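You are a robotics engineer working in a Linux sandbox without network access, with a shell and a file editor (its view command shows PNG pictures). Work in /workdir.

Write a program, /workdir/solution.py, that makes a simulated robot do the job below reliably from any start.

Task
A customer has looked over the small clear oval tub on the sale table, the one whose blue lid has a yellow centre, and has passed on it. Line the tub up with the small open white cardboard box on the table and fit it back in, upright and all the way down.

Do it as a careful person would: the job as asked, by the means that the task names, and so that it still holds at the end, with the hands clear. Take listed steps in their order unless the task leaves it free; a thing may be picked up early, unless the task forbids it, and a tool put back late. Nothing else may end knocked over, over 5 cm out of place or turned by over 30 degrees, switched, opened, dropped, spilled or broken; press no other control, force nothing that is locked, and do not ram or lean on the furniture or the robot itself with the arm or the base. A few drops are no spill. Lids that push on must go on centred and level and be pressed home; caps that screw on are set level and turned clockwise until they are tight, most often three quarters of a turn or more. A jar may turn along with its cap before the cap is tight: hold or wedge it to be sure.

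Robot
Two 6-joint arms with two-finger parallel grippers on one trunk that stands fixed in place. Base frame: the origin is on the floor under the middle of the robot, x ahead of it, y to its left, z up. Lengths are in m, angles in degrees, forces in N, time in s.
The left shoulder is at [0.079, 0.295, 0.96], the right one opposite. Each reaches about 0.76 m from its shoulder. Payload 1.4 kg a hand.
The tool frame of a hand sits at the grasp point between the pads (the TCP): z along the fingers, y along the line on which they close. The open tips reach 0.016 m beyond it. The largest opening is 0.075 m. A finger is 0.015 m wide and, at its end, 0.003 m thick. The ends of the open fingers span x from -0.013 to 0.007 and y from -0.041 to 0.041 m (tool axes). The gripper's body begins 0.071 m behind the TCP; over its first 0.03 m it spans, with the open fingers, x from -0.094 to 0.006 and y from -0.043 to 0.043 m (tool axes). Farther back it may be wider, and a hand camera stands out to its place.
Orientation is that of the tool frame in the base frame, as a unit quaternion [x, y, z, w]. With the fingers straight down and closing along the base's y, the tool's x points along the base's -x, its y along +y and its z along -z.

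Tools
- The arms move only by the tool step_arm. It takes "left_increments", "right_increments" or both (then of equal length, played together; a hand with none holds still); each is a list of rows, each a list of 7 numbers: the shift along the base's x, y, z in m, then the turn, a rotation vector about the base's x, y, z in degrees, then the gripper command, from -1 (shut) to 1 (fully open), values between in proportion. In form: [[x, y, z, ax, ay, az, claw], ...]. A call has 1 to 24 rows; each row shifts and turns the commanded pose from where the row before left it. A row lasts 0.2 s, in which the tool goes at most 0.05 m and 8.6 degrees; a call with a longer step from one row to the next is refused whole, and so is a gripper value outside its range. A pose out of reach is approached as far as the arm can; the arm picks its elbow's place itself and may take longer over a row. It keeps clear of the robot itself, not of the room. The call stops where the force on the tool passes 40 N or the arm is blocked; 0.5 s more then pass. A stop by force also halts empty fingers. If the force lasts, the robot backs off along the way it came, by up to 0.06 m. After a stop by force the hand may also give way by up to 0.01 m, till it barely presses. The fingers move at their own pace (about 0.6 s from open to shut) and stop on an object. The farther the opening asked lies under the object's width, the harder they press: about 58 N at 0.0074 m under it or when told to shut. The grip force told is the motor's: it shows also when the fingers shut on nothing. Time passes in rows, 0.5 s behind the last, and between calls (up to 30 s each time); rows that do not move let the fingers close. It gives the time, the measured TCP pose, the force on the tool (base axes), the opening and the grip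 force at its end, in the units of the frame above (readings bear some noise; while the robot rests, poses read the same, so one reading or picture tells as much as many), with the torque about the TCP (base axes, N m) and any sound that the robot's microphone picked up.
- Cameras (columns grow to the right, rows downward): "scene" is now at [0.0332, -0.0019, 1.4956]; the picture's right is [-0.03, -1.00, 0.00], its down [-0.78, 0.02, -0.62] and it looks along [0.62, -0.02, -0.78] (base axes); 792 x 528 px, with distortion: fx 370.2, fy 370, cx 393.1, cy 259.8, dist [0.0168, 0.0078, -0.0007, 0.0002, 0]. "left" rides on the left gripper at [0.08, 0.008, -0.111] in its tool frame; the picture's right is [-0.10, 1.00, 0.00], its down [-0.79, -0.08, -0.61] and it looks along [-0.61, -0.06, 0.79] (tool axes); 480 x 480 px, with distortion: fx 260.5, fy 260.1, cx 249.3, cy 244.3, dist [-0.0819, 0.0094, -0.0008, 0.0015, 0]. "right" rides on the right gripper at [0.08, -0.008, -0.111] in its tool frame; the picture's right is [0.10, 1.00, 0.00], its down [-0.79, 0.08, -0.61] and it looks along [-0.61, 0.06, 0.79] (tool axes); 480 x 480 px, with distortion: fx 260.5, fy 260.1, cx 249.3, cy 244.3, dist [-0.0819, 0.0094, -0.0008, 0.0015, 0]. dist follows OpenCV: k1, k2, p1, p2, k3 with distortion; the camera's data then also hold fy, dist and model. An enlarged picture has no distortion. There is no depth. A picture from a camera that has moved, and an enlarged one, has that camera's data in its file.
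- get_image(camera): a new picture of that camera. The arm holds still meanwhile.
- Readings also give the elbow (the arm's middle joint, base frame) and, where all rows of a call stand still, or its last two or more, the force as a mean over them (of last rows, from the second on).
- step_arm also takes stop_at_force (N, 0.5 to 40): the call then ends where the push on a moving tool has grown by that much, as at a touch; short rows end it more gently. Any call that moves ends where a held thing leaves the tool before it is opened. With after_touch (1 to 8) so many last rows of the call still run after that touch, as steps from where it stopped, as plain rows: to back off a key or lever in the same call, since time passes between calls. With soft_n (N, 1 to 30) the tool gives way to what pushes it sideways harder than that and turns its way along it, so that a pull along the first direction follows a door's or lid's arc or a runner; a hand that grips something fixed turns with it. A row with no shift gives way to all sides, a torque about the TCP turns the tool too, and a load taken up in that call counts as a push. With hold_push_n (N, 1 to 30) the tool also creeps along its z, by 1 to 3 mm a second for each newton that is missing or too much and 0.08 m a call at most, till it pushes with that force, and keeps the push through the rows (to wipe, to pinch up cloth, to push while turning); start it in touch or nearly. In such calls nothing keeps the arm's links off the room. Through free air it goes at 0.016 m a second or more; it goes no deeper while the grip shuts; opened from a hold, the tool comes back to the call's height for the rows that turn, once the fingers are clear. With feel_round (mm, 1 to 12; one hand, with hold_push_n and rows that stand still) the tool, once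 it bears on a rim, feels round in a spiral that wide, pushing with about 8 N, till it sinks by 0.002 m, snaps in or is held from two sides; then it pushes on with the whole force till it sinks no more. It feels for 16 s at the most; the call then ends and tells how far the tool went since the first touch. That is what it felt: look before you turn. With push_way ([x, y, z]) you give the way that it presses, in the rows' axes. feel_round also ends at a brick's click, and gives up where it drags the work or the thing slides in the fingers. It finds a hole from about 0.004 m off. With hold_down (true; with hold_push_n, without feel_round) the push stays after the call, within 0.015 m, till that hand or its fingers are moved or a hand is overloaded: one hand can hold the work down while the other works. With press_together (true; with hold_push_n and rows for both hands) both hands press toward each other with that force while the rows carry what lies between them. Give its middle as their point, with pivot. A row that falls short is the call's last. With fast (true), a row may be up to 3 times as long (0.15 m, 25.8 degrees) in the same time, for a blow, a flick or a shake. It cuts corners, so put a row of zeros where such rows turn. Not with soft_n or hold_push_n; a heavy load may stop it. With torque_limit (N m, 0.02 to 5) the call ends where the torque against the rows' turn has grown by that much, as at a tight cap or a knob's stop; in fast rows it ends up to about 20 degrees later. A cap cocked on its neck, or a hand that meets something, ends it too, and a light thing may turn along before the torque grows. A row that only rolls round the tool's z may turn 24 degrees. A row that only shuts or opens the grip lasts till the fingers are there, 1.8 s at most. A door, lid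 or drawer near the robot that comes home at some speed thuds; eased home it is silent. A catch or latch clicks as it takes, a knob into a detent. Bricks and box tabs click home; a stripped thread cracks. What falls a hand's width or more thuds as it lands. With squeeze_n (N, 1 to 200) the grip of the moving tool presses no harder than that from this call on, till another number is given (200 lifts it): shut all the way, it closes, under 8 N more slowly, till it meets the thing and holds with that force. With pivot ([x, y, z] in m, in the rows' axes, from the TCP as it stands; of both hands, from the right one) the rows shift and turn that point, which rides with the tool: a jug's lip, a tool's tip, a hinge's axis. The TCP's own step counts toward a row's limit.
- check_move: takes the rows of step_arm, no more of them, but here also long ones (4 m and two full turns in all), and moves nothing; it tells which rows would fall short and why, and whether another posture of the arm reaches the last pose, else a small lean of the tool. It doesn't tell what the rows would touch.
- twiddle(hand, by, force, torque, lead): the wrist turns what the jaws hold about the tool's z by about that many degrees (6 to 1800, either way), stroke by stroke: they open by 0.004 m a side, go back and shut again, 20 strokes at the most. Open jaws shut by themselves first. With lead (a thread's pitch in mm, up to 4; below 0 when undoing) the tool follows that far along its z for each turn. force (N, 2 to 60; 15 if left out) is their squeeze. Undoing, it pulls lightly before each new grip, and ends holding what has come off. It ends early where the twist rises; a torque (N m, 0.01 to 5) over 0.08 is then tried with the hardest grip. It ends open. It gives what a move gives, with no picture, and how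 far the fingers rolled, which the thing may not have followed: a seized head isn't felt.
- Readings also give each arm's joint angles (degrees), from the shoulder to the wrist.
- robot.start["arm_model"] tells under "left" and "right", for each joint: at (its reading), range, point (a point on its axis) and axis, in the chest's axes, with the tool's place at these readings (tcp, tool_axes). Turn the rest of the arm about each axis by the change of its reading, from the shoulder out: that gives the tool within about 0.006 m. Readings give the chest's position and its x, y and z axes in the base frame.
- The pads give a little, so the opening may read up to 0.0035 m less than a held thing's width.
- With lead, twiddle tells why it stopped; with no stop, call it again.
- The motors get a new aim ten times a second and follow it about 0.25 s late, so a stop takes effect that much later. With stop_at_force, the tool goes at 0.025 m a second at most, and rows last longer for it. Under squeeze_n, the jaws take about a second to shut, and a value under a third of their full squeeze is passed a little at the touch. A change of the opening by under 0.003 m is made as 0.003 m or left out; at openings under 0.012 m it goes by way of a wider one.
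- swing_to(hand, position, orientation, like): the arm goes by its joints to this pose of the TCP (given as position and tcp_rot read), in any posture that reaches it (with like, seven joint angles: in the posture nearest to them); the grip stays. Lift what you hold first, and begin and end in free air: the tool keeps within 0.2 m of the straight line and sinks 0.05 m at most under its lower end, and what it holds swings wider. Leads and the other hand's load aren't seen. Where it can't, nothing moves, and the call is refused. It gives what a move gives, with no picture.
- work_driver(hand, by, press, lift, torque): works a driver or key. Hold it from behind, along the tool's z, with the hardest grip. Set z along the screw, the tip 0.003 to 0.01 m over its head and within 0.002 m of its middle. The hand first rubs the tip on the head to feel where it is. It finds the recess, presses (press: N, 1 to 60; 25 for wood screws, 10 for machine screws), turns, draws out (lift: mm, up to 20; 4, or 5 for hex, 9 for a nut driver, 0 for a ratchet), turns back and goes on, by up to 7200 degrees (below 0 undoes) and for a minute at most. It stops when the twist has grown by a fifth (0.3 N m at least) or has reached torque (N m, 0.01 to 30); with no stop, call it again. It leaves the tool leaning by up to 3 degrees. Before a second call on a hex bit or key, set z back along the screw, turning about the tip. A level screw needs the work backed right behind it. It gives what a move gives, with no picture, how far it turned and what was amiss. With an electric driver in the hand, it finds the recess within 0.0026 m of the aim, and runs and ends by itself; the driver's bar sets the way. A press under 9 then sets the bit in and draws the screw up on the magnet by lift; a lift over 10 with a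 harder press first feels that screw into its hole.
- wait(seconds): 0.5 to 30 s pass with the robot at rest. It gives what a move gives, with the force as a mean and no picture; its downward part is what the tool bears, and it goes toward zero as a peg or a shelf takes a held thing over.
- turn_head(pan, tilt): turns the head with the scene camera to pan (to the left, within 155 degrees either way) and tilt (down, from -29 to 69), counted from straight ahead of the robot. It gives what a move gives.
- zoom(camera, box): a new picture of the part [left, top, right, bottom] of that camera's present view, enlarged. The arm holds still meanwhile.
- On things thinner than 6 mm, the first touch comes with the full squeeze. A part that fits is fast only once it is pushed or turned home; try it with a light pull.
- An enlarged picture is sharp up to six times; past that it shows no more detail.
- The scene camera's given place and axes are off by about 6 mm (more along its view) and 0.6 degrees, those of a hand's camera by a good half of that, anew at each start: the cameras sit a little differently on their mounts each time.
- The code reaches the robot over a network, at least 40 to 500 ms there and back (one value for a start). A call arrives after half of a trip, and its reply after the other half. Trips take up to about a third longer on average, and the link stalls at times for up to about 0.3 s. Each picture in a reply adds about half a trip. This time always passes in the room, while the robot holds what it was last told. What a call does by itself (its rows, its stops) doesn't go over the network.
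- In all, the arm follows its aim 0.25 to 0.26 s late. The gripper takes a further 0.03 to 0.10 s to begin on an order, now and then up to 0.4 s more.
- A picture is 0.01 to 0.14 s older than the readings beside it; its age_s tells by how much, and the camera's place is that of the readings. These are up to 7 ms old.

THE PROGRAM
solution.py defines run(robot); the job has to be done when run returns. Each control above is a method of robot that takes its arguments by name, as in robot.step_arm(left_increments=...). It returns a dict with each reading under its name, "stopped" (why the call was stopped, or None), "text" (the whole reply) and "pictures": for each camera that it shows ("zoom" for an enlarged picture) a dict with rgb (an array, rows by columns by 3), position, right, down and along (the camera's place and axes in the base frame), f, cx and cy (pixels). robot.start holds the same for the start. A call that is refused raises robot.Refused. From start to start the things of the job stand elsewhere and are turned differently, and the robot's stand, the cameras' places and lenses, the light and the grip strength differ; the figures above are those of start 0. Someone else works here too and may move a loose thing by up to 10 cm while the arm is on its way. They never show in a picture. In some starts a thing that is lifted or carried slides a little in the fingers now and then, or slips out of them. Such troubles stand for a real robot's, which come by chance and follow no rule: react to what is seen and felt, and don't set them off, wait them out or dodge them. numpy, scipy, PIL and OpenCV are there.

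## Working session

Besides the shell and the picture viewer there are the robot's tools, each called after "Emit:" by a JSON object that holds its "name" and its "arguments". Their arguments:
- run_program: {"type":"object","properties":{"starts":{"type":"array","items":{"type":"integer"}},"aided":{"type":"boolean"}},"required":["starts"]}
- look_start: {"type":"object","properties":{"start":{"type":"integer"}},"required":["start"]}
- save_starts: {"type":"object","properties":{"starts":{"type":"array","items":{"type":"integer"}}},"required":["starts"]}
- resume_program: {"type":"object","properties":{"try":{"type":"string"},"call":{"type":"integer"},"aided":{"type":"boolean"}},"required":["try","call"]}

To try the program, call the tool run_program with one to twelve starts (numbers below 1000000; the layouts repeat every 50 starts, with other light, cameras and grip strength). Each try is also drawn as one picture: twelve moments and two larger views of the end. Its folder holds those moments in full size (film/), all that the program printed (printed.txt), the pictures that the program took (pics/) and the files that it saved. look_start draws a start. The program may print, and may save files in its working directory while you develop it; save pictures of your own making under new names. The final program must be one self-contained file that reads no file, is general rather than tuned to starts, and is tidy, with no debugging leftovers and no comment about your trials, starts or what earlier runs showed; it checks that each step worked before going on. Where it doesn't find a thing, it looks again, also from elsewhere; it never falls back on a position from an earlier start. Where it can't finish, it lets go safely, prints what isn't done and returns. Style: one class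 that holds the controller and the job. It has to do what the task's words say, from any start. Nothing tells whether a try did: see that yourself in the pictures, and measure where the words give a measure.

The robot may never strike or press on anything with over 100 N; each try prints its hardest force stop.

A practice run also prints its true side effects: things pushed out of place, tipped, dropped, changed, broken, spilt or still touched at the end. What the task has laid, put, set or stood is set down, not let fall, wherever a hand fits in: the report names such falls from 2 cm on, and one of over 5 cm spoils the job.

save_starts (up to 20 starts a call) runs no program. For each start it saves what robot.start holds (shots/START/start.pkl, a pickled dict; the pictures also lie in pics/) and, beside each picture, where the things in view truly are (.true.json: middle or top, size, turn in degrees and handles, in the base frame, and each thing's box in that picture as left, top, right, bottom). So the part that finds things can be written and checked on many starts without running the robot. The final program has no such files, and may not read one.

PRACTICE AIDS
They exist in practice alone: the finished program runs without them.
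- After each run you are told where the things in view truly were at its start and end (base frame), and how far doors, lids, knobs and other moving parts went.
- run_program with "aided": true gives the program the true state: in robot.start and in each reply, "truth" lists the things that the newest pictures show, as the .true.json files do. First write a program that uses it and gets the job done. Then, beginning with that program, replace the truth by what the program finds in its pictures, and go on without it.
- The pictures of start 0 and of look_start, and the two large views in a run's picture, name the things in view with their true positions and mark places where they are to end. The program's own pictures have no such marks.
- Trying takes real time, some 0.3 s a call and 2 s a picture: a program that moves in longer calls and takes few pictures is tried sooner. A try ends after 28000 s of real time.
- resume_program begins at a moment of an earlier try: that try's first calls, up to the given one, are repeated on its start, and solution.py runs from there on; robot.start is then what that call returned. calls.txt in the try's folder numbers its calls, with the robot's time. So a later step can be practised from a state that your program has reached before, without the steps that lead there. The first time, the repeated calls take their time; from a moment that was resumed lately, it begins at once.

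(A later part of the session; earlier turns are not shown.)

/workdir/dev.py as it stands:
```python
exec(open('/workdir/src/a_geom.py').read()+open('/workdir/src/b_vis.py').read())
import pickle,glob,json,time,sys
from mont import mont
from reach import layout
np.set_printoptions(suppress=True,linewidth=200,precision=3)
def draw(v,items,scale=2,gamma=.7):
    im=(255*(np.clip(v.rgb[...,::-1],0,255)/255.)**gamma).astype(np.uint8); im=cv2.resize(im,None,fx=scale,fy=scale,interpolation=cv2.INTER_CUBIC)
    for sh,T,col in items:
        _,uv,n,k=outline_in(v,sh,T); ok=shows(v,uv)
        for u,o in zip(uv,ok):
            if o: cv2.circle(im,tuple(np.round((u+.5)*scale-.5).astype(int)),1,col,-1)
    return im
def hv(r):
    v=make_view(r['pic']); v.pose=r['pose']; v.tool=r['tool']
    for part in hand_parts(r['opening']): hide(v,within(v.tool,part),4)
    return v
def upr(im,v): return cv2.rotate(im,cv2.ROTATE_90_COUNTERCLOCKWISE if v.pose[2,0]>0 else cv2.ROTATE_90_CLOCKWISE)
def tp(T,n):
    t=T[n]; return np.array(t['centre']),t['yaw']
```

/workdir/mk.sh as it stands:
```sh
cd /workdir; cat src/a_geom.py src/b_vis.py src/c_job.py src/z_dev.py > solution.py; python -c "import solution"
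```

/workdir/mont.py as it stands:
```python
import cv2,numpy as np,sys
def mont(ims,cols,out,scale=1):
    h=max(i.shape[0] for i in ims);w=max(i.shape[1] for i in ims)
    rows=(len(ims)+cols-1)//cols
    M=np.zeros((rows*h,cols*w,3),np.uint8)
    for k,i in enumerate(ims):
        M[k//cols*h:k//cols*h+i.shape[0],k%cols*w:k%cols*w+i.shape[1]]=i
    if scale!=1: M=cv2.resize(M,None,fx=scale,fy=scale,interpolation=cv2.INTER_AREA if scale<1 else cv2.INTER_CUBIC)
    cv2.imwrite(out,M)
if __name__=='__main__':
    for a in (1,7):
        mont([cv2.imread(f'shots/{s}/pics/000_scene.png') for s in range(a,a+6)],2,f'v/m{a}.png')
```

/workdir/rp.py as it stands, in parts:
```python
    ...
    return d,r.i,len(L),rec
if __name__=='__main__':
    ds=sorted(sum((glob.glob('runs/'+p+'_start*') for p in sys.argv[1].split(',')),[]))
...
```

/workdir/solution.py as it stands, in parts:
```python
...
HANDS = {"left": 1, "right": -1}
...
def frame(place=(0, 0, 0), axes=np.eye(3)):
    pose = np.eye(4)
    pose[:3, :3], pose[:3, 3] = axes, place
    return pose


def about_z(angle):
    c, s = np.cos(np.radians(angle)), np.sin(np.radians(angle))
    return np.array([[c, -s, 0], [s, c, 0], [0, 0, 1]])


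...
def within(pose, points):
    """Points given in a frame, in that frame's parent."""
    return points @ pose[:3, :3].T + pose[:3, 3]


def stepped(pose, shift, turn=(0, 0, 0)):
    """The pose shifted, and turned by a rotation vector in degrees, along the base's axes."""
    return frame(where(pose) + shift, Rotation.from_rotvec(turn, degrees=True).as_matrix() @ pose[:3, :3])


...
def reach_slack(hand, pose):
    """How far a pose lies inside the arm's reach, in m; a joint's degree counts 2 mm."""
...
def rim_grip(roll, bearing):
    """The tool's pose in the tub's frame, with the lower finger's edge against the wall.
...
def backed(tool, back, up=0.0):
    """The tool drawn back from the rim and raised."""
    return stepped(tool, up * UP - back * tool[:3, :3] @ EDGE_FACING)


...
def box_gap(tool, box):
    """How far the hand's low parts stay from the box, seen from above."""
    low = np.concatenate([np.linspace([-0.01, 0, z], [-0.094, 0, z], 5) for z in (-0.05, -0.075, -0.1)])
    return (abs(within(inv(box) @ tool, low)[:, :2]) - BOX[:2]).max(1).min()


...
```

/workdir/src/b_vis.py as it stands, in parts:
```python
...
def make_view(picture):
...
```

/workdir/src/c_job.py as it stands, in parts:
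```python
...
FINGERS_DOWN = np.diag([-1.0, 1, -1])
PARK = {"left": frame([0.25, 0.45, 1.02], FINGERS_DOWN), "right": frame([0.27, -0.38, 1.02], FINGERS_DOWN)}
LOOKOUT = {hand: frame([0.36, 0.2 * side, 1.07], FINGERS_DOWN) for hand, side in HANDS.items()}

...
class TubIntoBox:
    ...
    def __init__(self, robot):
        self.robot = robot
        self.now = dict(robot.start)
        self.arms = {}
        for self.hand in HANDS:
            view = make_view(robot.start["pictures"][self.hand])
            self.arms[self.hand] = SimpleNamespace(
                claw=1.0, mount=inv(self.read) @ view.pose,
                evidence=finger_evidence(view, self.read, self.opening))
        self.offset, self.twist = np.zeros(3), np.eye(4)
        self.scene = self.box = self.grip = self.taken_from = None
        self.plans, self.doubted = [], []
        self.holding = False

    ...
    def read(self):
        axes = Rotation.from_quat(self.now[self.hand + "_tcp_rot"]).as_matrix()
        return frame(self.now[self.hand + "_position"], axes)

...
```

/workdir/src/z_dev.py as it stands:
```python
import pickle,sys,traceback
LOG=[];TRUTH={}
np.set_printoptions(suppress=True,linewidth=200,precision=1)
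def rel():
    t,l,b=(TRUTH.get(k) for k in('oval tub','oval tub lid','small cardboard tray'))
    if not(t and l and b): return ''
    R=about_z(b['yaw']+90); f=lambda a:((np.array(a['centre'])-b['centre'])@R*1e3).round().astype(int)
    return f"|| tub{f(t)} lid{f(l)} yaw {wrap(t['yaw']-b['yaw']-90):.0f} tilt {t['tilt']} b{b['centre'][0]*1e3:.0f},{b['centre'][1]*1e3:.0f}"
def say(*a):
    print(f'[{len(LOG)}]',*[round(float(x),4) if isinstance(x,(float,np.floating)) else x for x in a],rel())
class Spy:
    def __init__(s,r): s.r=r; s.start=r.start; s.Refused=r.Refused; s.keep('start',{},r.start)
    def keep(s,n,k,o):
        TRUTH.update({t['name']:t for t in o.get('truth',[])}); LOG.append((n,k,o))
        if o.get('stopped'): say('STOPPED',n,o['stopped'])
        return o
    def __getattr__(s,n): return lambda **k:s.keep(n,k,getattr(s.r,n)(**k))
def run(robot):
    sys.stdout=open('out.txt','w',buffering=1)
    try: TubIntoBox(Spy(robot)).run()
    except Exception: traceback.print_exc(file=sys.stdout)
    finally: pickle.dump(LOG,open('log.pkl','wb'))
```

View /workdir/v/a.png

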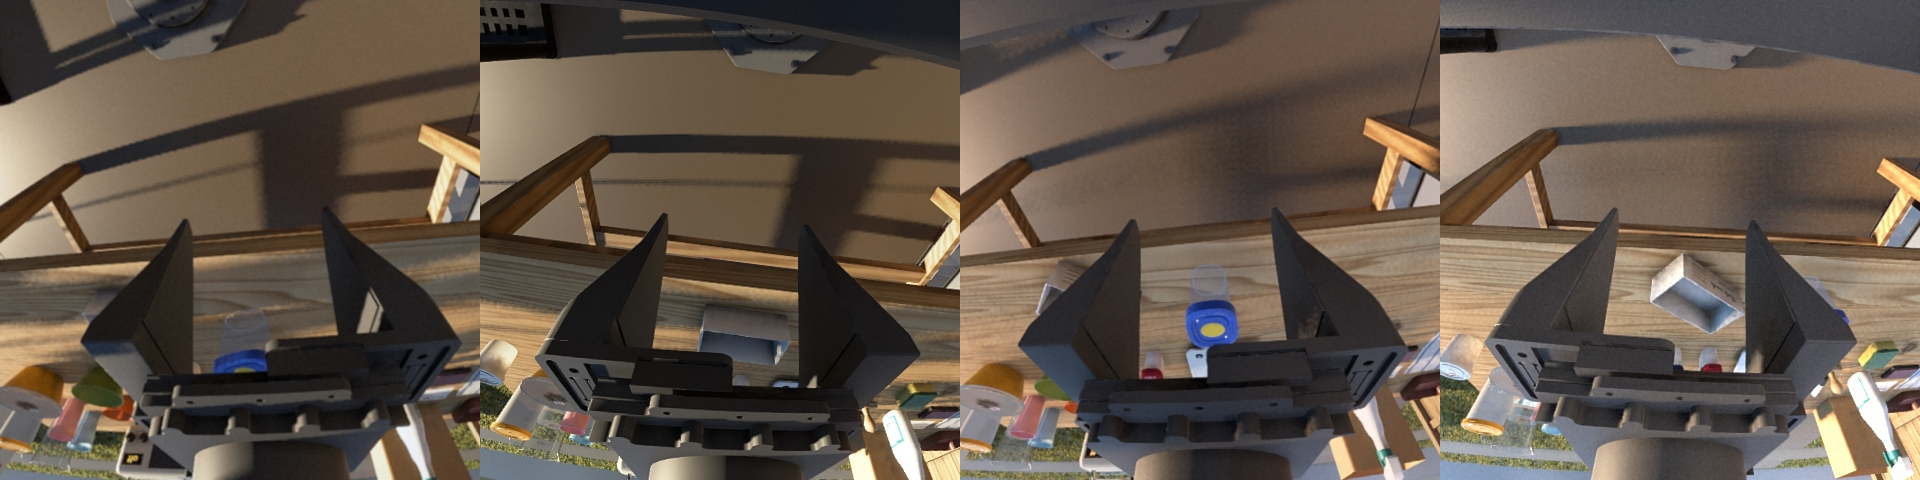

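```bash
cd /workdir && python - <<'EOF'
s=open('src/c_job.py').read()
s=s.replace('''LOOKOUT = {hand: frame([0.36, 0.2 * side, 1.07], FINGERS_DOWN) for hand, side in HANDS.items()}''','''LOOKOUT = {hand: stepped(frame([0, 0, 0], FINGERS_DOWN), [0.38, 0.15 * side, 1.12], [0, -33, 0])
           for hand, side in HANDS.items()}''')
open('src/c_job.py','w').write(s)
EOF
sh mk.sh; python - <<'EOF'
from solution import *
print([reach_slack(h,LOOKOUT[h]) for h in HANDS])
EOF
```

```text
[np.float64(0.02424598005236058), np.float64(0.02424598005236058)]
```

Emit:
{"name": "run_program", "arguments": {"starts": [29,17,27,50,51,52,53,54,55,56,57,58]}}

```text
start 29: the program ran to its end; ended at 78 s after 73 calls; force stops 0; side effects: none; picture: runs/015_start29/film.png
truly, at the start (base frame, m): oval tub middle [0.526, 0.208, 0.85], turned -27.0 degrees; oval tub lid middle [0.526, 0.208, 0.896], turned -27.0 degrees; small cardboard tray middle [0.642, 0.016, 0.827], turned -36.0 degrees
truly, at the end (base frame, m): oval tub middle [0.642, 0.017, 0.854], turned -125.0 degrees; white box top [0.642, 0.016, 0.804], turned -36.0 degrees
truly, parts that move: pepper-labeled shaker flap turns from 0 (shut) to 120 (open) degrees: -0 at the start, -0 to -0 on the way, -0 at the end; kitchen scale tare button slides from 0 (shut) to 2 (open) mm: -0 at the start, -0 to -0 on the way, -0 at the end; salt-labeled shaker flap turns from 0 (shut) to 120 (open) degrees: -0 at the start, -0 to -0 on the way, -0 at the end; scale power switch slides from 0 (shut) to 8 (open) mm: 0 at the start, 0 to 0 on the way, 0 at the end; dial turns from 0 (shut) to 355 (open) degrees: 0 at the start, 0 to 0 on the way, 0 at the end

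start 17: the program ran to its end; ended at 109 s after 107 calls; force stops 0; side effects: none; picture: runs/015_start17/film.png
truly, at the start (base frame, m): oval tub middle [0.493, 0.139, 0.85], turned -70.0 degrees; white box top [0.593, -0.019, 0.804], turned -123.0 degrees; oval tub lid middle [0.493, 0.139, 0.896], turned -70.0 degrees; small cardboard tray middle [0.593, -0.019, 0.827], turned -123.0 degrees
truly, at the end (base frame, m): oval tub middle [0.594, -0.018, 0.854], turned -33.0 degrees; white box top [0.593, -0.019, 0.804], turned -123.0 degrees
truly, parts that move: kitchen scale tare button slides from 0 (shut) to 2 (open) mm: -0 at the start, -0 to -0 on the way, -0 at the end; pepper-labeled shaker flap turns from 0 (shut) to 120 (open) degrees: -0 at the start, -0 to -0 on the way, -0 at the end; scale power switch slides from 0 (shut) to 8 (open) mm: 0 at the start, 0 to 0 on the way, 0 at the end; salt-labeled shaker flap turns from 0 (shut) to 120 (open) degrees: -0 at the start, -0 to -0 on the way, -0 at the end

start 27: the program ran to its end; ended at 74 s after 78 calls; force stops 0; side effects: none; picture: runs/015_start27/film.png
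truly, at the start (base frame, m): oval tub middle [0.614, -0.052, 0.85], turned 12.0 degrees; white box top [0.527, -0.183, 0.804], turned 81.0 degrees; small cardboard tray middle [0.527, -0.183, 0.827], turned 81.0 degrees; oval tub lid middle [0.614, -0.052, 0.896], turned 12.0 degrees
truly, at the end (base frame, m): oval tub middle [0.529, -0.183, 0.854], turned -8.0 degrees; white box top [0.527, -0.183, 0.804], turned 81.0 degrees; oval tub lid middle [0.529, -0.183, 0.9], turned -8.0 degrees; small cardboard tray middle [0.527, -0.183, 0.827], turned 81.0 degrees
truly, parts that move: pepper-labeled shaker flap turns from 0 (shut) to 120 (open) degrees: -0 at the start, -0 to -0 on the way, -0 at the end; kitchen scale tare button slides from 0 (shut) to 2 (open) mm: -0 at the start, -0 to -0 on the way, -0 at the end; salt-labeled shaker flap turns from 0 (shut) to 120 (open) degrees: -0 at the start, -0 to -0 on the way, -0 at the end; dial turns from 0 (shut) to 355 (open) degrees: 0 at the start, 0 to 0 on the way, 0 at the end

start 50: the program ran to its end; ended at 128 s after 116 calls; force stops 0; side effects: none; picture: runs/015_start50/film.png
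truly, at the start (base frame, m): oval tub middle [0.662, 0.168, 0.85], turned -70.0 degrees; small cardboard tray middle [0.6, -0.012, 0.827], turned 177.0 degrees; oval tub lid middle [0.662, 0.168, 0.896], turned -70.0 degrees
truly, at the end (base frame, m): oval tub middle [0.602, -0.011, 0.854], turned -93.0 degrees; white box top [0.6, -0.012, 0.804], turned 177.0 degrees
truly, parts that move: kitchen scale tare button slides from 0 (shut) to 2 (open) mm: -0 at the start, -0 to -0 on the way, -0 at the end; pepper-labeled shaker flap turns from 0 (shut) to 120 (open) degrees: -0 at the start, -0 to -0 on the way, -0 at the end; salt-labeled shaker flap turns from 0 (shut) to 120 (open) degrees: -0 at the start, -0 to -0 on the way, -0 at the end; scale power switch slides from 0 (shut) to 8 (open) mm: 0 at the start, 0 to 0 on the way, 0 at the end

start 51: the program ran to its end; ended at 125 s after 140 calls; force stops 0; side effects: none; picture: runs/015_start51/film.png
truly, at the start (base frame, m): oval tub middle [0.608, 0.202, 0.85], turned 83.0 degrees; oval tub lid middle [0.608, 0.202, 0.896], turned 83.0 degrees; small cardboard tray middle [0.559, 0.005, 0.827], turned 22.0 degrees
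truly, at the end (base frame, m): oval tub middle [0.567, 0.006, 0.854], turned 112.0 degrees; white box top [0.568, 0.009, 0.804], turned 18.0 degrees
truly, parts that move: pepper-labeled shaker flap turns from 0 (shut) to 120 (open) degrees: -0 at the start, -0 to -0 on the way, -0 at the end; kitchen scale tare button slides from 0 (shut) to 2 (open) mm: -0 at the start, -0 to -0 on the way, -0 at the end; salt-labeled shaker flap turns from 0 (shut) to 120 (open) degrees: -0 at the start, -0 to -0 on the way, -0 at the end; scale power switch slides from 0 (shut) to 8 (open) mm: 0 at the start, 0 to 0 on the way, 0 at the end

start 52: the program ran to its end; ended at 99 s after 97 calls; force stops 0; side effects: none; picture: runs/015_start52/film.png
truly, at the start (base frame, m): oval tub middle [0.676, 0.228, 0.85], turned 155.0 degrees; oval tub lid middle [0.676, 0.228, 0.896], turned 155.0 degrees; small cardboard tray middle [0.613, 0.054, 0.827], turned 176.0 degrees
truly, at the end (base frame, m): oval tub middle [0.614, 0.053, 0.854], turned 86.0 degrees; white box top [0.613, 0.054, 0.804], turned 176.0 degrees
truly, parts that move: scale power switch slides from 0 (shut) to 8 (open) mm: 0 at the start, 0 to 0 on the way, 0 at the end; kitchen scale tare button slides from 0 (shut) to 2 (open) mm: -0 at the start, -0 to -0 on the way, -0 at the end; pepper-labeled shaker flap turns from 0 (shut) to 120 (open) degrees: -0 at the start, -0 to -0 on the way, -0 at the end; salt-labeled shaker flap turns from 0 (shut) to 120 (open) degrees: -0 at the start, -0 to -0 on the way, -0 at the end

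start 53: the program ran to its end; ended at 73 s after 74 calls; force stops 0; side effects: none; picture: runs/015_start53/film.png
truly, at the start (base frame, m): oval tub middle [0.538, 0.176, 0.85], turned 1.0 degrees; white box top [0.535, -0.034, 0.804], turned -39.0 degrees; oval tub lid middle [0.538, 0.176, 0.896], turned 1.0 degrees; small cardboard tray middle [0.535, -0.034, 0.827], turned -39.0 degrees
truly, at the end (base frame, m): oval tub middle [0.537, -0.036, 0.854], turned 51.0 degrees; white box top [0.535, -0.034, 0.804], turned -39.0 degrees
truly, parts that move: pepper-labeled shaker flap turns from 0 (shut) to 120 (open) degrees: -0 at the start, -0 to -0 on the way, -0 at the end; kitchen scale tare button slides from 0 (shut) to 2 (open) mm: -0 at the start, -0 to -0 on the way, -0 at the end; salt-labeled shaker flap turns from 0 (shut) to 120 (open) degrees: -0 at the start, -0 to -0 on the way, -0 at the end; scale power switch slides from 0 (shut) to 8 (open) mm: 0 at the start, 0 to 0 on the way, 0 at the end

start 54: the program ran to its end; ended at 113 s after 101 calls; force stops 0; side effects: none; picture: runs/015_start54/film.png
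truly, at the start (base frame, m): oval tub middle [0.669, 0.065, 0.85], turned -54.0 degrees; white box top [0.594, -0.11, 0.804], turned -79.0 degrees; small cardboard tray middle [0.594, -0.11, 0.827], turned -79.0 degrees; oval tub lid middle [0.669, 0.065, 0.896], turned -54.0 degrees
truly, at the end (base frame, m): oval tub middle [0.596, -0.111, 0.854], turned 11.0 degrees; white box top [0.594, -0.11, 0.804], turned -79.0 degrees; oval tub lid middle [0.596, -0.111, 0.9], turned 11.0 degrees
truly, parts that move: pepper-labeled shaker flap turns from 0 (shut) to 120 (open) degrees: -0 at the start, -0 to -0 on the way, -0 at the end; salt-labeled shaker flap turns from 0 (shut) to 120 (open) degrees: -0 at the start, -0 to -0 on the way, -0 at the end; dial turns from 0 (shut) to 355 (open) degrees: 0 at the start, 0 to 0 on the way, 0 at the end; kitchen scale tare button slides from 0 (shut) to 2 (open) mm: -0 at the start, -0 to -0 on the way, -0 at the end; scale power switch slides from 0 (shut) to 8 (open) mm: 0 at the start, 0 to 0 on the way, 0 at the end

start 55: the program ran to its end; ended at 113 s after 115 calls; force stops 0; side effects: none; picture: runs/015_start55/film.png
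truly, at the start (base frame, m): oval tub middle [0.635, 0.224, 0.85], turned -123.0 degrees; small cardboard tray middle [0.581, -0.208, 0.827], turned -28.0 degrees
truly, at the end (base frame, m): oval tub middle [0.583, -0.206, 0.854], turned -118.0 degrees; white box top [0.581, -0.208, 0.804], turned -28.0 degrees; oval tub lid middle [0.583, -0.206, 0.9], turned -118.0 degrees; small cardboard tray middle [0.581, -0.208, 0.827], turned -28.0 degrees
truly, parts that move: kitchen scale tare button slides from 0 (shut) to 2 (open) mm: -0 at the start, -0 to -0 on the way, -0 at the end; spray bottle trigger turns from 0 (shut) to 20 (open) degrees: -0 at the start, -0 to -0 on the way, -0 at the end; pepper-labeled shaker flap turns from 0 (shut) to 120 (open) degrees: -0 at the start, -0 to -0 on the way, -0 at the end; scale power switch slides from 0 (shut) to 8 (open) mm: 0 at the start, 0 to 0 on the way, 0 at the end; salt-labeled shaker flap turns from 0 (shut) to 120 (open) degrees: -0 at the start, -0 to -0 on the way, -0 at the end; dial turns from 0 (shut) to 355 (open) degrees: 0 at the start, 0 to 0 on the way, 0 at the end

start 56: the program ran to its end; ended at 145 s after 110 calls; force stops 0; side effects: none; picture: runs/015_start56/film.png
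truly, at the start (base frame, m): oval tub middle [0.618, 0.157, 0.85], turned 143.0 degrees; white box top [0.59, 0.001, 0.804], turned -90.0 degrees; oval tub lid middle [0.618, 0.157, 0.896], turned 143.0 degrees; small cardboard tray middle [0.59, 0.001, 0.827], turned -90.0 degrees
truly, at the end (base frame, m): oval tub middle [0.59, 0.0, 0.854], turned -179.0 degrees; white box top [0.59, 0.001, 0.804], turned -90.0 degrees
truly, parts that move: pepper-labeled shaker flap turns from 0 (shut) to 120 (open) degrees: -0 at the start, -0 to -0 on the way, -0 at the end; kitchen scale tare button slides from 0 (shut) to 2 (open) mm: -0 at the start, -0 to -0 on the way, -0 at the end; salt-labeled shaker flap turns from 0 (shut) to 120 (open) degrees: -0 at the start, -0 to -0 on the way, -0 at the end; dial turns from 0 (shut) to 355 (open) degrees: 0 at the start, 0 to 0 on the way, 0 at the end; scale power switch slides from 0 (shut) to 8 (open) mm: 0 at the start, 0 to 0 on the way, 0 at the end

start 57: the program ran to its end; ended at 86 s after 95 calls; force stops 0; side effects: none; picture: runs/015_start57/film.png
truly, at the start (base frame, m): oval tub middle [0.508, 0.266, 0.85], turned -109.0 degrees; white box top [0.526, -0.023, 0.804], turned -85.0 degrees; small cardboard tray middle [0.526, -0.023, 0.827], turned -85.0 degrees; oval tub lid middle [0.508, 0.266, 0.896], turned -109.0 degrees
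truly, at the end (base frame, m): oval tub middle [0.526, -0.019, 0.854], turned -174.0 degrees; white box top [0.526, -0.023, 0.804], turned -85.0 degrees
truly, parts that move: kitchen scale tare button slides from 0 (shut) to 2 (open) mm: -0 at the start, -0 to -0 on the way, -0 at the end; pepper-labeled shaker flap turns from 0 (shut) to 120 (open) degrees: -0 at the start, -0 to -0 on the way, -0 at the end; salt-labeled shaker flap turns from 0 (shut) to 120 (open) degrees: -0 at the start, -0 to -0 on the way, -0 at the end; scale power switch slides from 0 (shut) to 8 (open) mm: 0 at the start, 0 to 0 on the way, 0 at the end

start 58: the program ran to its end; ended at 100 s after 97 calls; force stops 0; side effects: none; picture: runs/015_start58/film.png
truly, at the start (base frame, m): oval tub middle [0.588, 0.094, 0.85], turned -76.0 degrees; small cardboard tray middle [0.609, -0.193, 0.827], turned -166.0 degrees; oval tub lid middle [0.588, 0.094, 0.896], turned -76.0 degrees
truly, at the end (base frame, m): oval tub middle [0.611, -0.195, 0.854], turned -76.0 degrees; white box top [0.609, -0.193, 0.804], turned -166.0 degrees; oval tub lid middle [0.611, -0.195, 0.9], turned -76.0 degrees; small cardboard tray middle [0.609, -0.193, 0.827], turned -166.0 degrees
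truly, parts that move: pepper-labeled shaker flap turns from 0 (shut) to 120 (open) degrees: -0 at the start, -0 to -0 on the way, -0 at the end; salt-labeled shaker flap turns from 0 (shut) to 120 (open) degrees: -0 at the start, -0 to -0 on the way, -0 at the end; kitchen scale tare button slides from 0 (shut) to 2 (open) mm: -0 at the start, -0 to -0 on the way, -0 at the end; scale power switch slides from 0 (shut) to 8 (open) mm: 0 at the start, 0 to 0 on the way, 0 at the end
```

```bash
cd /workdir && for d in runs/015_*; do echo "$d: $(grep -E 'below|Starting|one:|refused|While|STOP|Trace' $d/out.txt | cut -c1-75 | tr '\n' '|')"; done; cat runs/015_start51/out.txt | cut -c1-120
```

```text
runs/015_start17: [81] below 0.7648 [-1.  -2.1  1.4] [ 0.9 -0.8  0.4] |Done: the tub stands lined up in the box.|
runs/015_start27: [50] below 0.7042 [ 1.4 -0.3  1.6] [-4.4  2.3 -4.9] |Done: the tub stands lined up in the box.|
runs/015_start29: [44] below 0.8738 [ 6.2 -6.8 -3.9] [ 0.2 -0.6  0.6] |Done: the tub stands lined up in the box.|
runs/015_start50: Starting over: the tub is not where it was.|Starting over: the tub is not where it was.|[82] below 0.8431 [-1.3 -4.3 -1.4] [-0.6 -0.6  1.6] |Done: the tub stands lined up in the box.|
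runs/015_start51: [113] below 0.9181 [ 1.7  8.  -0.9] [-0.5 -0.3  0.3] |Done: the tub stands lined up in the box.|
runs/015_start52: [71] below 0.89 [-0.2 -3.8 -0.3] [-1.   0.3 -0.9] |Done: the tub stands lined up in the box.|
runs/015_start53: [47] below 0.928 [2.1 3.8 0.4] [ 1.7  0.7 -0.5] |Done: the tub stands lined up in the box.|
runs/015_start54: [71] below 0.9788 [ 0.4  1.9 -0.3] [1.5 0.4 0.8] |Done: the tub stands lined up in the box.|
runs/015_start55: [88] below 0.7948 [-2.5 -5.  -3.1] [-0.6  0.1 -0.9] |Done: the tub stands lined up in the box.|
runs/015_start56: [77] below 0.9983 [ 0.9  1.  -0.3] [-0.  -0.9  2.3] |Done: the tub stands lined up in the box.|
runs/015_start57: [62] below 0.7546 [ 0.8 -2.4  0.3] [-1.7  0.6 -0.5] |Done: the tub stands lined up in the box.|
runs/015_start58: [60] below 0.8998 [ 0.9 -3.  -3.2] [ 0.4 -1.3 -0.2] |Done: the tub stands lined up in the box.|
[6] scene tub 1.0 [593.5 196.5 907. ] 83.1177 0.7431 
[7] scene box 0.8487 [546.9   1.2 838. ] 111.7572 
[7] plan right 0 [ -1. 350.  22.  12. -20.] 
[11] look 0.9956 [ 19.2  -1.8 -13.1] [ 1.1  1.6 -2. ] 
[13] look 0.9391 [ 0.4 -0.1 -0.1] [ 0.2 -0.1 -0.5] 
[15] track 0.8817 [-0.2  1.3  0.2] [0.5 0.  0.9] 
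[30] track 0.7114 [-0.1  3.  -2.3] [ 0.4 -0.1  1.1] 
[31] lid 1.0 [ 0.1  0.  -0.2] [-0.6  0.4 -0.1] 0.038 
[45] lid 1.0 [ 1.3  0.5 -1.3] [ 0.  -0.2  0. ] 0.0375 
[45] gap 0.009 pushed 0.1306 
[46] track 0.6092 [-0.5 -2.9 -0.8] [ 0.1 -0.   0.5] 
[48] lid 1.0 [ 1.   0.5 -0.8] [-0.  -0.1 -0.1] 0.0375 
[48] gap 0.006 pushed 0.2357 
[49] track 0.6392 [-0.3 -3.  -0.1] [0.2 0.1 0.5] 
[53] lid 1.0 [ 1.1  0.5 -1.1] [-0.  -0.1  0. ] 0.0375 
[53] gap 0.003 pushed 0.149 
[54] track 0.5952 [-0.3 -3.1  0.9] [ 0.4 -0.   0.7] 
[66] lid 1.0 [ 1.5  2.  -1. ] [ 0.  -0.1  0.4] 0.0382 
[66] gap -0.0 pushed 1.7785 
[67] shut 0.0 
[69] track 0.6788 [-0.8 -0.3  4. ] [ 0.5 -0.2  1.1] 
[81] lid 1.0 [ 0.9  0.4 -1. ] [-0.1  0.   0. ] 0.038 
[81] gap -0.003 pushed 0.0505 
[82] track 0.6275 [-1.7  0.1  0.4] [ 0.5 -0.3  1.4] 
[90] lid 1.0 [ 1.2  0.5 -1.3] [-0.1  0.   0. ] 0.038 
[90] gap -0.006 pushed 0.0594 
[91] track 0.7639 [-2.4  1.3 -1. ] [ 0.5 -0.2  1.6] 
[95] lid 1.0 [ 1.   1.3 -1.1] [ 0. -0. -0.] 0.038 
[95] gap -0.009 pushed 0.9056 
[96] track 0.8113 [-1.3  1.8  0.3] [ 0.7 -0.2  1.1] 
[99] lid 1.0 [ 2.1  3.6 -1.2] [-0.   0.1  1.1] 0.038 
[99] gap -0.012 pushed 3.3835 
[100] shut 0.0155 
[104] lid 0.993 [ 0.2  3.5 -2.3] [-0.7 -0.2  0.1] 0.0155 
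[108] lid 1.0 [-3.1  1.2  4.2] [-0.2  0.2  0.5] 0.0155 
[112] lid 1.0 [-0.5  0.2  1.3] [ 0.1  0.  -0.1] 0.0155 
[113] below 0.9181 [ 1.7  8.  -0.9] [-0.5 -0.3  0.3] 
[116] lid 1.0 [-0.4  0.1  0.6] [-0.   0.2  0.1] 0.0155 
[120] lid 0.9937 [ 1.4 -1.4 -0.4] [ 0.  -0.3 -0.2] 0.0155 
[124] lid 0.9988 [ 0.5 -0.8  0. ] [-0.   0.1 -0.2] 0.0155 
[127] lid 0.9754 [-0.2 -0.7  0.9] [-0.   0.1 -0. ] 0.0155 
[130] lid 0.977 [ 0.4 -0.8  0.5] [-0.   0.  -0.1] 0.0155 
[140] scene tub 0.985 [553.4   2.4 910.8] -68.3826 0.3585 
[141] scene box 0.7759 [555.5   5.5 839. ] 108.3521 
[141] end 
Done: the tub stands lined up in the box.
```

View /workdir/runs/015_start51/film.png

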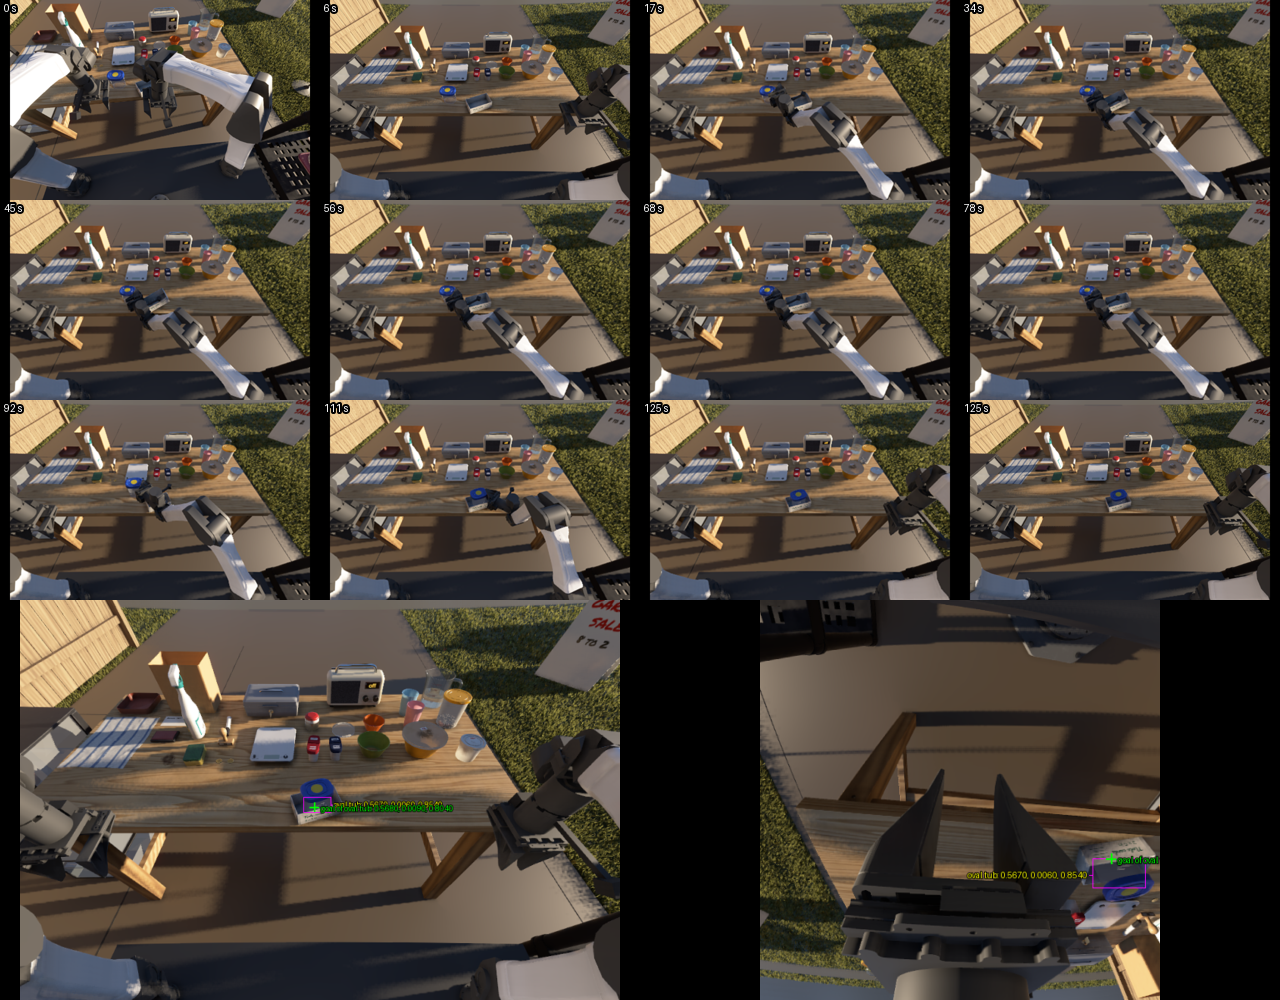

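```bash
cd /workdir && head -24 runs/015_start50/out.txt | cut -c1-110; cat > t29.py <<'EOF'
from dev import *
def pics(run,idx,sc=1.0):
    L=pickle.load(open(f'runs/{run}/log.pkl','rb')); out=[]
    for i in idx:
        p=list(L[i-1][2]['pictures'].values())[0]; v=make_view(p); im=(255*(p['rgb'][...,::-1]/255.)**.75).astype(np.uint8)
        if im.shape[0]==im.shape[1]: im=upr(im,v)
        else: w=im.shape[1]; h=im.shape[0]; im=im[:,(w-h)//2:(w+h)//2]
        im=cv2.resize(im,(int(480*sc),)*2); cv2.putText(im,f'{run} {i}',(5,20),0,.6,(0,255,255),2); out.append(im)
    return np.hstack(out)
if __name__=='__main__':
    cv2.imwrite('v/a.png',np.vstack([pics('015_start51',[54,66,69,96]),np.hstack([pics('015_start51',[99]),pics('015_start50',[11,22,33])])]))
EOF
python t29.py
```

```text
[6] scene tub 1.0 [650.7 163.7 885.6] 109.0807 0.9515 
[7] scene box 0.9106 [589.4 -14.5 816.7] 86.4893 
[7] plan left 0 [  1. 160.  39. 139.   8.] 
[11] look 0.4111 [ 8.6 -2.1 12.1] [ 1.5 -0.  -0.4] 
Starting over: the tub is not where it was.
[15] scene tub 1.0 [651.2 163.8 885.2] 108.9308 0.8279 
[16] scene box 0.9266 [589.6 -14.5 816.6] 86.4814 
[16] plan left 0 [  1. 160.  39. 139.   8.] 
[20] look 0.4496 [ 8.6 -4.1  8.2] [5.3 0.2 1.8] 
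Starting over: the tub is not where it was.
[24] scene tub 1.0 [651.1 163.8 885.3] 109.0375 0.8203 
[25] scene box 0.9208 [589.3 -14.6 816.9] 86.3891 
[25] plan left 0 [ -1. 240.  32. 161.  30.] 
[29] look 0.9794 [15.   2.3 15.5] [-0.8 -1.   0. ] 
[31] look 0.9886 [-1.2  0.2 -0.9] [-0.4  0.1 -0.6] 
[33] track 0.962 [ 0.4 -1.4  1.9] [ 0.9 -0.4  1.1] 
[38] track 0.7761 [-0.9 -0.3  0.5] [ 0.5 -0.2  1.6] 
[39] lid 1.0 [-0.2 -0.1  0.3] [-0.1  0.9  0. ] 0.037 
[43] lid 1.0 [-0.5 -0.1  0.5] [0.  0.1 0.2] 0.037 
[43] gap 0.009 pushed -0.0147 
[44] track 0.7085 [ 0.7  0.2 -0.8] [0.5 0.  1.4] 
[48] lid 1.0 [-0.3 -0.1  0.3] [0.  0.  0.2] 0.037 
[48] gap 0.006 pushed -0.0025 
[49] track 0.7336 [ 0.4 -0.2  1.1] [ 0.3 -0.   1.7] Traceback (most recent call last):
  File "/workdir/t29.py", line 11, in <module>
    cv2.imwrite('v/a.png',np.vstack([pics('015_start51',[54,66,69,96]),np.hstack([pics('015_start51',[99]),pics('015_start50',[11,22,33])])]))
                                                                                                           ~~~~^^^^^^^^^^^^^^^^^^^^^^^^^^
  File "/workdir/t29.py", line 5, in pics
    p=list(L[i-1][2]['pictures'].values())[0]; v=make_view(p); im=(255*(p['rgb'][...,::-1]/255.)**.75).astype(np.uint8)
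      ~~~~~~~~~~~~~~~~~~~~~~~~~~~~~~~~~~~~^^^
IndexError: list index out of range
```

```bash
cd /workdir && sed -i 's/\[11,22,33\]/[11,20,29]/' t29.py && python t29.py
```

```text
(no output)
```

View /workdir/v/a.png

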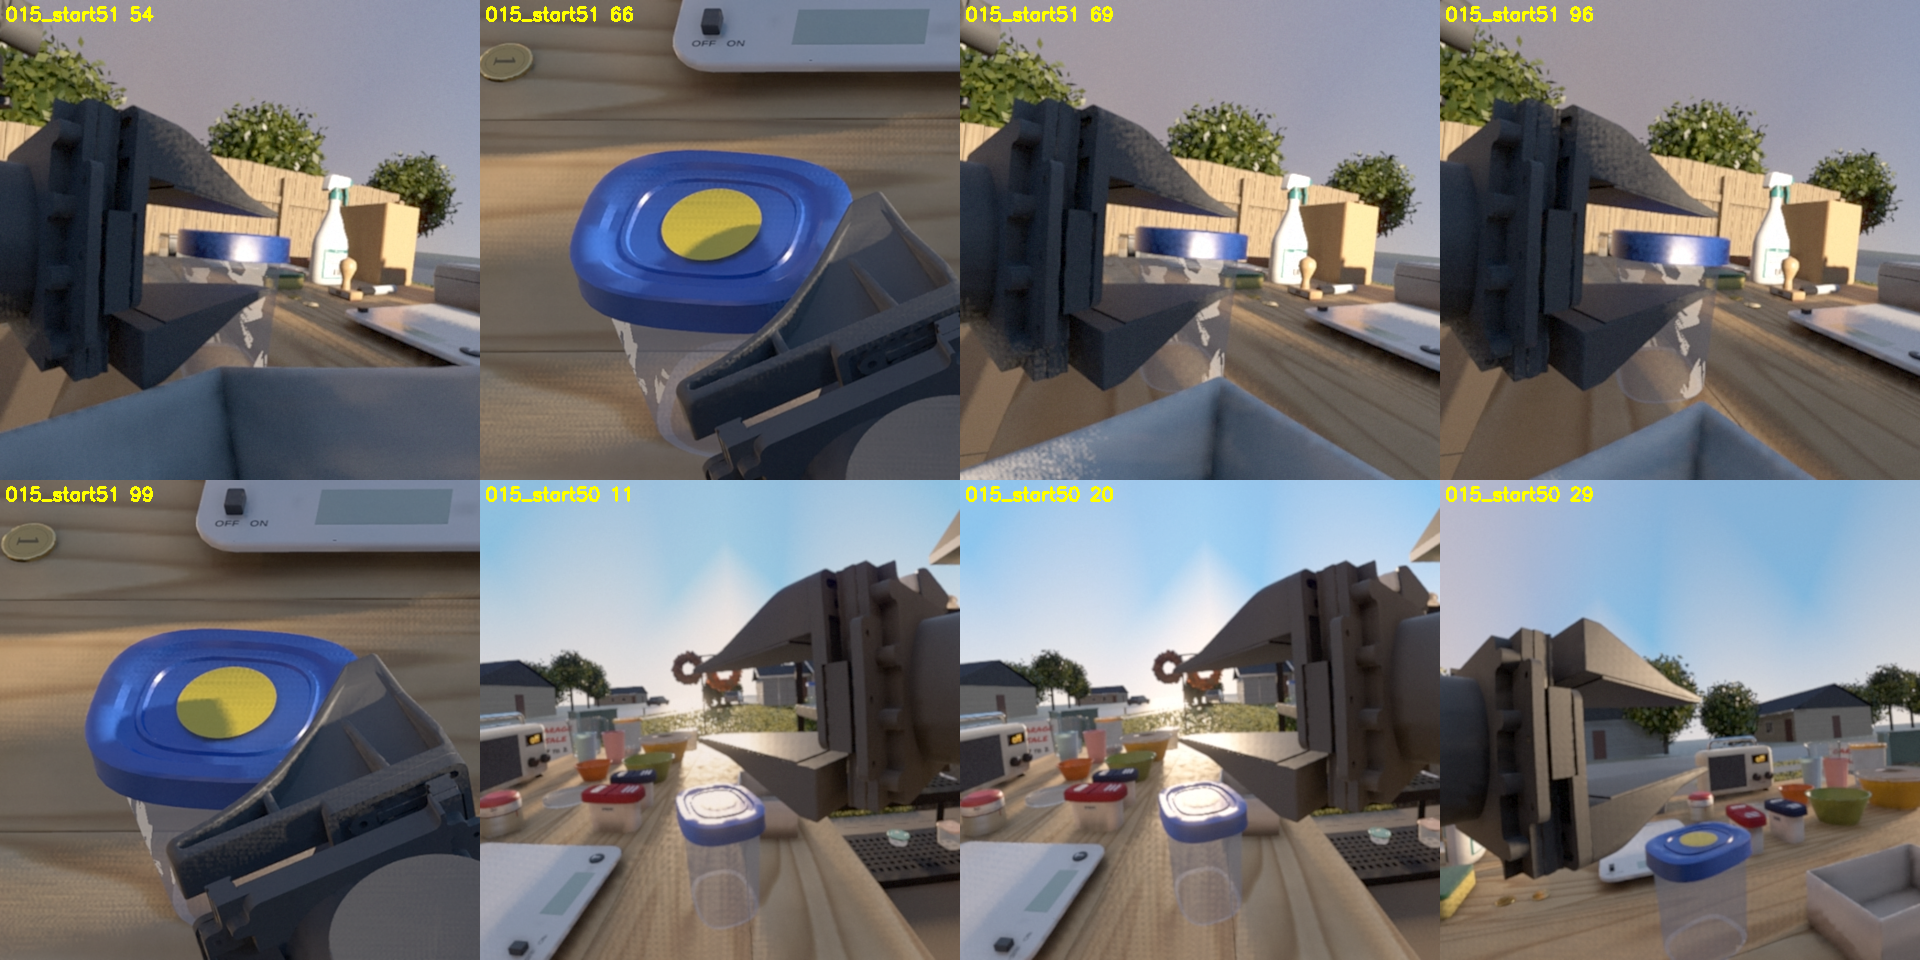

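```bash
cd /workdir && cat > t30.py <<'EOF'
from t29 import *
import solution as S
cv2.imwrite('v/a.png',np.vstack([pics('015_start51',[13,15,30,46]),pics('015_start51',[49,54,69,82])]))
tub=frame([.608,.202,.896],about_z(83)); box=frame([.559,.005,.8275],about_z(112))
for bearing in (350,):
    t=tub@rim_grip(-1,bearing)
    for back in (0.025,0): print(S.box_gap(backed(t,back),box))
    M=inv(t)@box
    print('box corners in tool frame',within(M,np.array([[a*.075,b*.0425,.0275] for a in(1,-1) for b in (1,-1)])))
L=pickle.load(open('runs/015_start51/log.pkl','rb'))
for i in range(14,70):
    o=L[i][2]
    if 'right_position' in o and L[i][0]=='step_arm': print(i,o['right_position'],o['right_ft_force'],np.round(np.sum(L[i][1]['right_increments'],0)[:3]*1e3,1))
EOF
python t30.py
```

```text
0.013390374657629836
0.032819023693282046
box corners in tool frame [[ 0.   0.  -0.1]
 [ 0.   0.  -0.1]
 [ 0.2  0.  -0.2]
 [ 0.2  0.  -0.1]]
15 [0.5951, 0.1124, 0.9401] [-3.3, -3.4, 1.9] [ -0.2   0.5 -15.1]
16 [0.595, 0.1124, 0.924] [-1.9, -3.6, 2.3] [ -0.4   0.2 -16.2]
17 [0.5951, 0.1136, 0.9077] [-3.3, -4.3, 2.9] [ -0.5   0.6 -15.2]
18 [0.5941, 0.1142, 0.8977] [-5.0, -5.7, 4.5] [ -0.8  -0.1 -14. ]
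19 [0.5946, 0.1132, 0.8981] [-5.1, -5.3, 4.7] [ 0.2 -0.7 -4. ]
20 [0.5952, 0.1142, 0.8978] [-5.3, -3.6, 3.3] [-0.3  0.3 -5. ]
21 [0.595, 0.1145, 0.8975] [-3.3, -2.7, 4.0] [-1.  -0.8 -4.8]
22 [0.5952, 0.1142, 0.8974] [-0.5, 0.0, 1.7] [-0.8 -1.2 -4.8]
23 [0.5946, 0.1146, 0.8973] [-1.4, -1.3, 3.5] [-1.1 -0.9 -4.8]
24 [0.5947, 0.1144, 0.8972] [1.2, 0.8, 3.3] [-0.3 -1.4 -4.8]
25 [0.5948, 0.1143, 0.8968] [-0.4, 0.2, 3.6] [-0.5 -1.2 -4.8]
26 [0.5947, 0.114, 0.8968] [0.4, 1.0, 4.6] [-0.7 -1.2 -4.8]
27 [0.5948, 0.1139, 0.8965] [-0.6, 0.1, 4.7] [-0.6 -0.8 -4.9]
28 [0.5946, 0.114, 0.8962] [-1.0, -1.3, 6.7] [-0.8 -0.7 -4.9]
31 [0.5954, 0.1169, 0.8958] [-6.3, -6.4, 8.8] [ 1.4  5.9 -1.6]
32 [0.6003, 0.1222, 0.8956] [-5.4, -6.8, 8.8] [ 2.   8.9 -2.8]
33 [0.5976, 0.1356, 0.8935] [-3.7, -2.8, 6.9] [-1.4  9.6 -4.2]
34 [0.5977, 0.1353, 0.8934] [-3.2, -2.6, 7.4] [ 1.3 -3.8 -2.1]
35 [0.5979, 0.1351, 0.8932] [-3.1, -1.2, 6.5] [ 1.4 -4.2 -2.4]
36 [0.5984, 0.1342, 0.8932] [-0.7, 1.9, 5.9] [ 1.2 -4.3 -2.3]
37 [0.5989, 0.1323, 0.8938] [3.0, 5.3, 4.5] [ 0.7 -4.  -3. ]
38 [0.5992, 0.1319, 0.8934] [-0.6, 2.6, 5.8] [-0.  -0.5 -2.4]
39 [0.5995, 0.1312, 0.8934] [-2.2, -1.0, 6.4] [-0.7 -0.3 -4. ]
40 [0.5995, 0.1315, 0.8929] [-4.4, -3.9, 8.8] [-1.5  1.3 -4.6]
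41 [0.5995, 0.1325, 0.8921] [-4.2, -2.2, 9.9] [-2.   0.8 -4.5]
42 [0.5988, 0.1334, 0.8925] [1.1, 2.7, 7.8] [-0.6 -0.7 -0.7]
43 [0.5986, 0.1332, 0.8923] [-1.9, 0.0, 8.2] [ 0.1 -3.3 -2.2]
46 [0.5987, 0.1349, 0.8906] [-2.3, -0.3, 9.4] [ 1.1  1.4 -1.8]
49 [0.5989, 0.1377, 0.8888] [-4.8, -1.8, 10.1] [ 1.9  2.6 -0.2]
50 [0.5996, 0.1371, 0.8894] [-4.9, -2.7, 11.4] [ 1.7 -0.2  1.6]
51 [0.5998, 0.1372, 0.8898] [-4.7, -1.8, 8.9] [1.  0.4 1. ]
54 [0.6021, 0.1379, 0.8897] [-7.0, -3.8, 10.4] [1.7 3.2 1.5]
55 [0.6024, 0.1384, 0.889] [-2.9, -1.1, 9.9] [-0.6  2.5  1.6]
56 [0.6027, 0.1391, 0.8897] [-0.3, 1.8, 7.5] [-1.5  3.1  3.6]
57 [0.6026, 0.1391, 0.8898] [1.3, 1.9, 7.2] [-2.6  2.7  3.3]
58 [0.5942, 0.1326, 0.8416] [-3.8, -3.3, 4.2] [-2.5  2.8  3.3]
59 [0.5969, 0.135, 0.8593] [-1.4, 0.0, -1.7] [ 7.3  7.8 49.7]
60 [0.6017, 0.1404, 0.8853] [-0.8, -0.4, -4.5] [ 4.6  5.4 32. ]
61 [0.6015, 0.1414, 0.8928] [3.7, 2.4, -3.4] [-0.2 -0.   6. ]
62 [0.6023, 0.1405, 0.8928] [3.0, 1.8, -3.1] [-0.  -1.  -1.5]
63 [0.6014, 0.1417, 0.8942] [1.5, 1.7, -1.6] [-1.7 -0.2 -3. ]
64 [0.6018, 0.1398, 0.8922] [1.7, 1.9, -2.7] [ 0.1 -2.1 -4.6]
66 [0.6019, 0.139, 0.8922] [2.3, 3.3, -2.4] [0. 0. 0.]
67 [0.6015, 0.1396, 0.8917] [0.1, 1.2, -0.7] [0. 0. 0.]
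69 [0.6021, 0.1401, 0.8887] [-3.2, -4.7, 0.1] [0.8 3.7 3.6]
```

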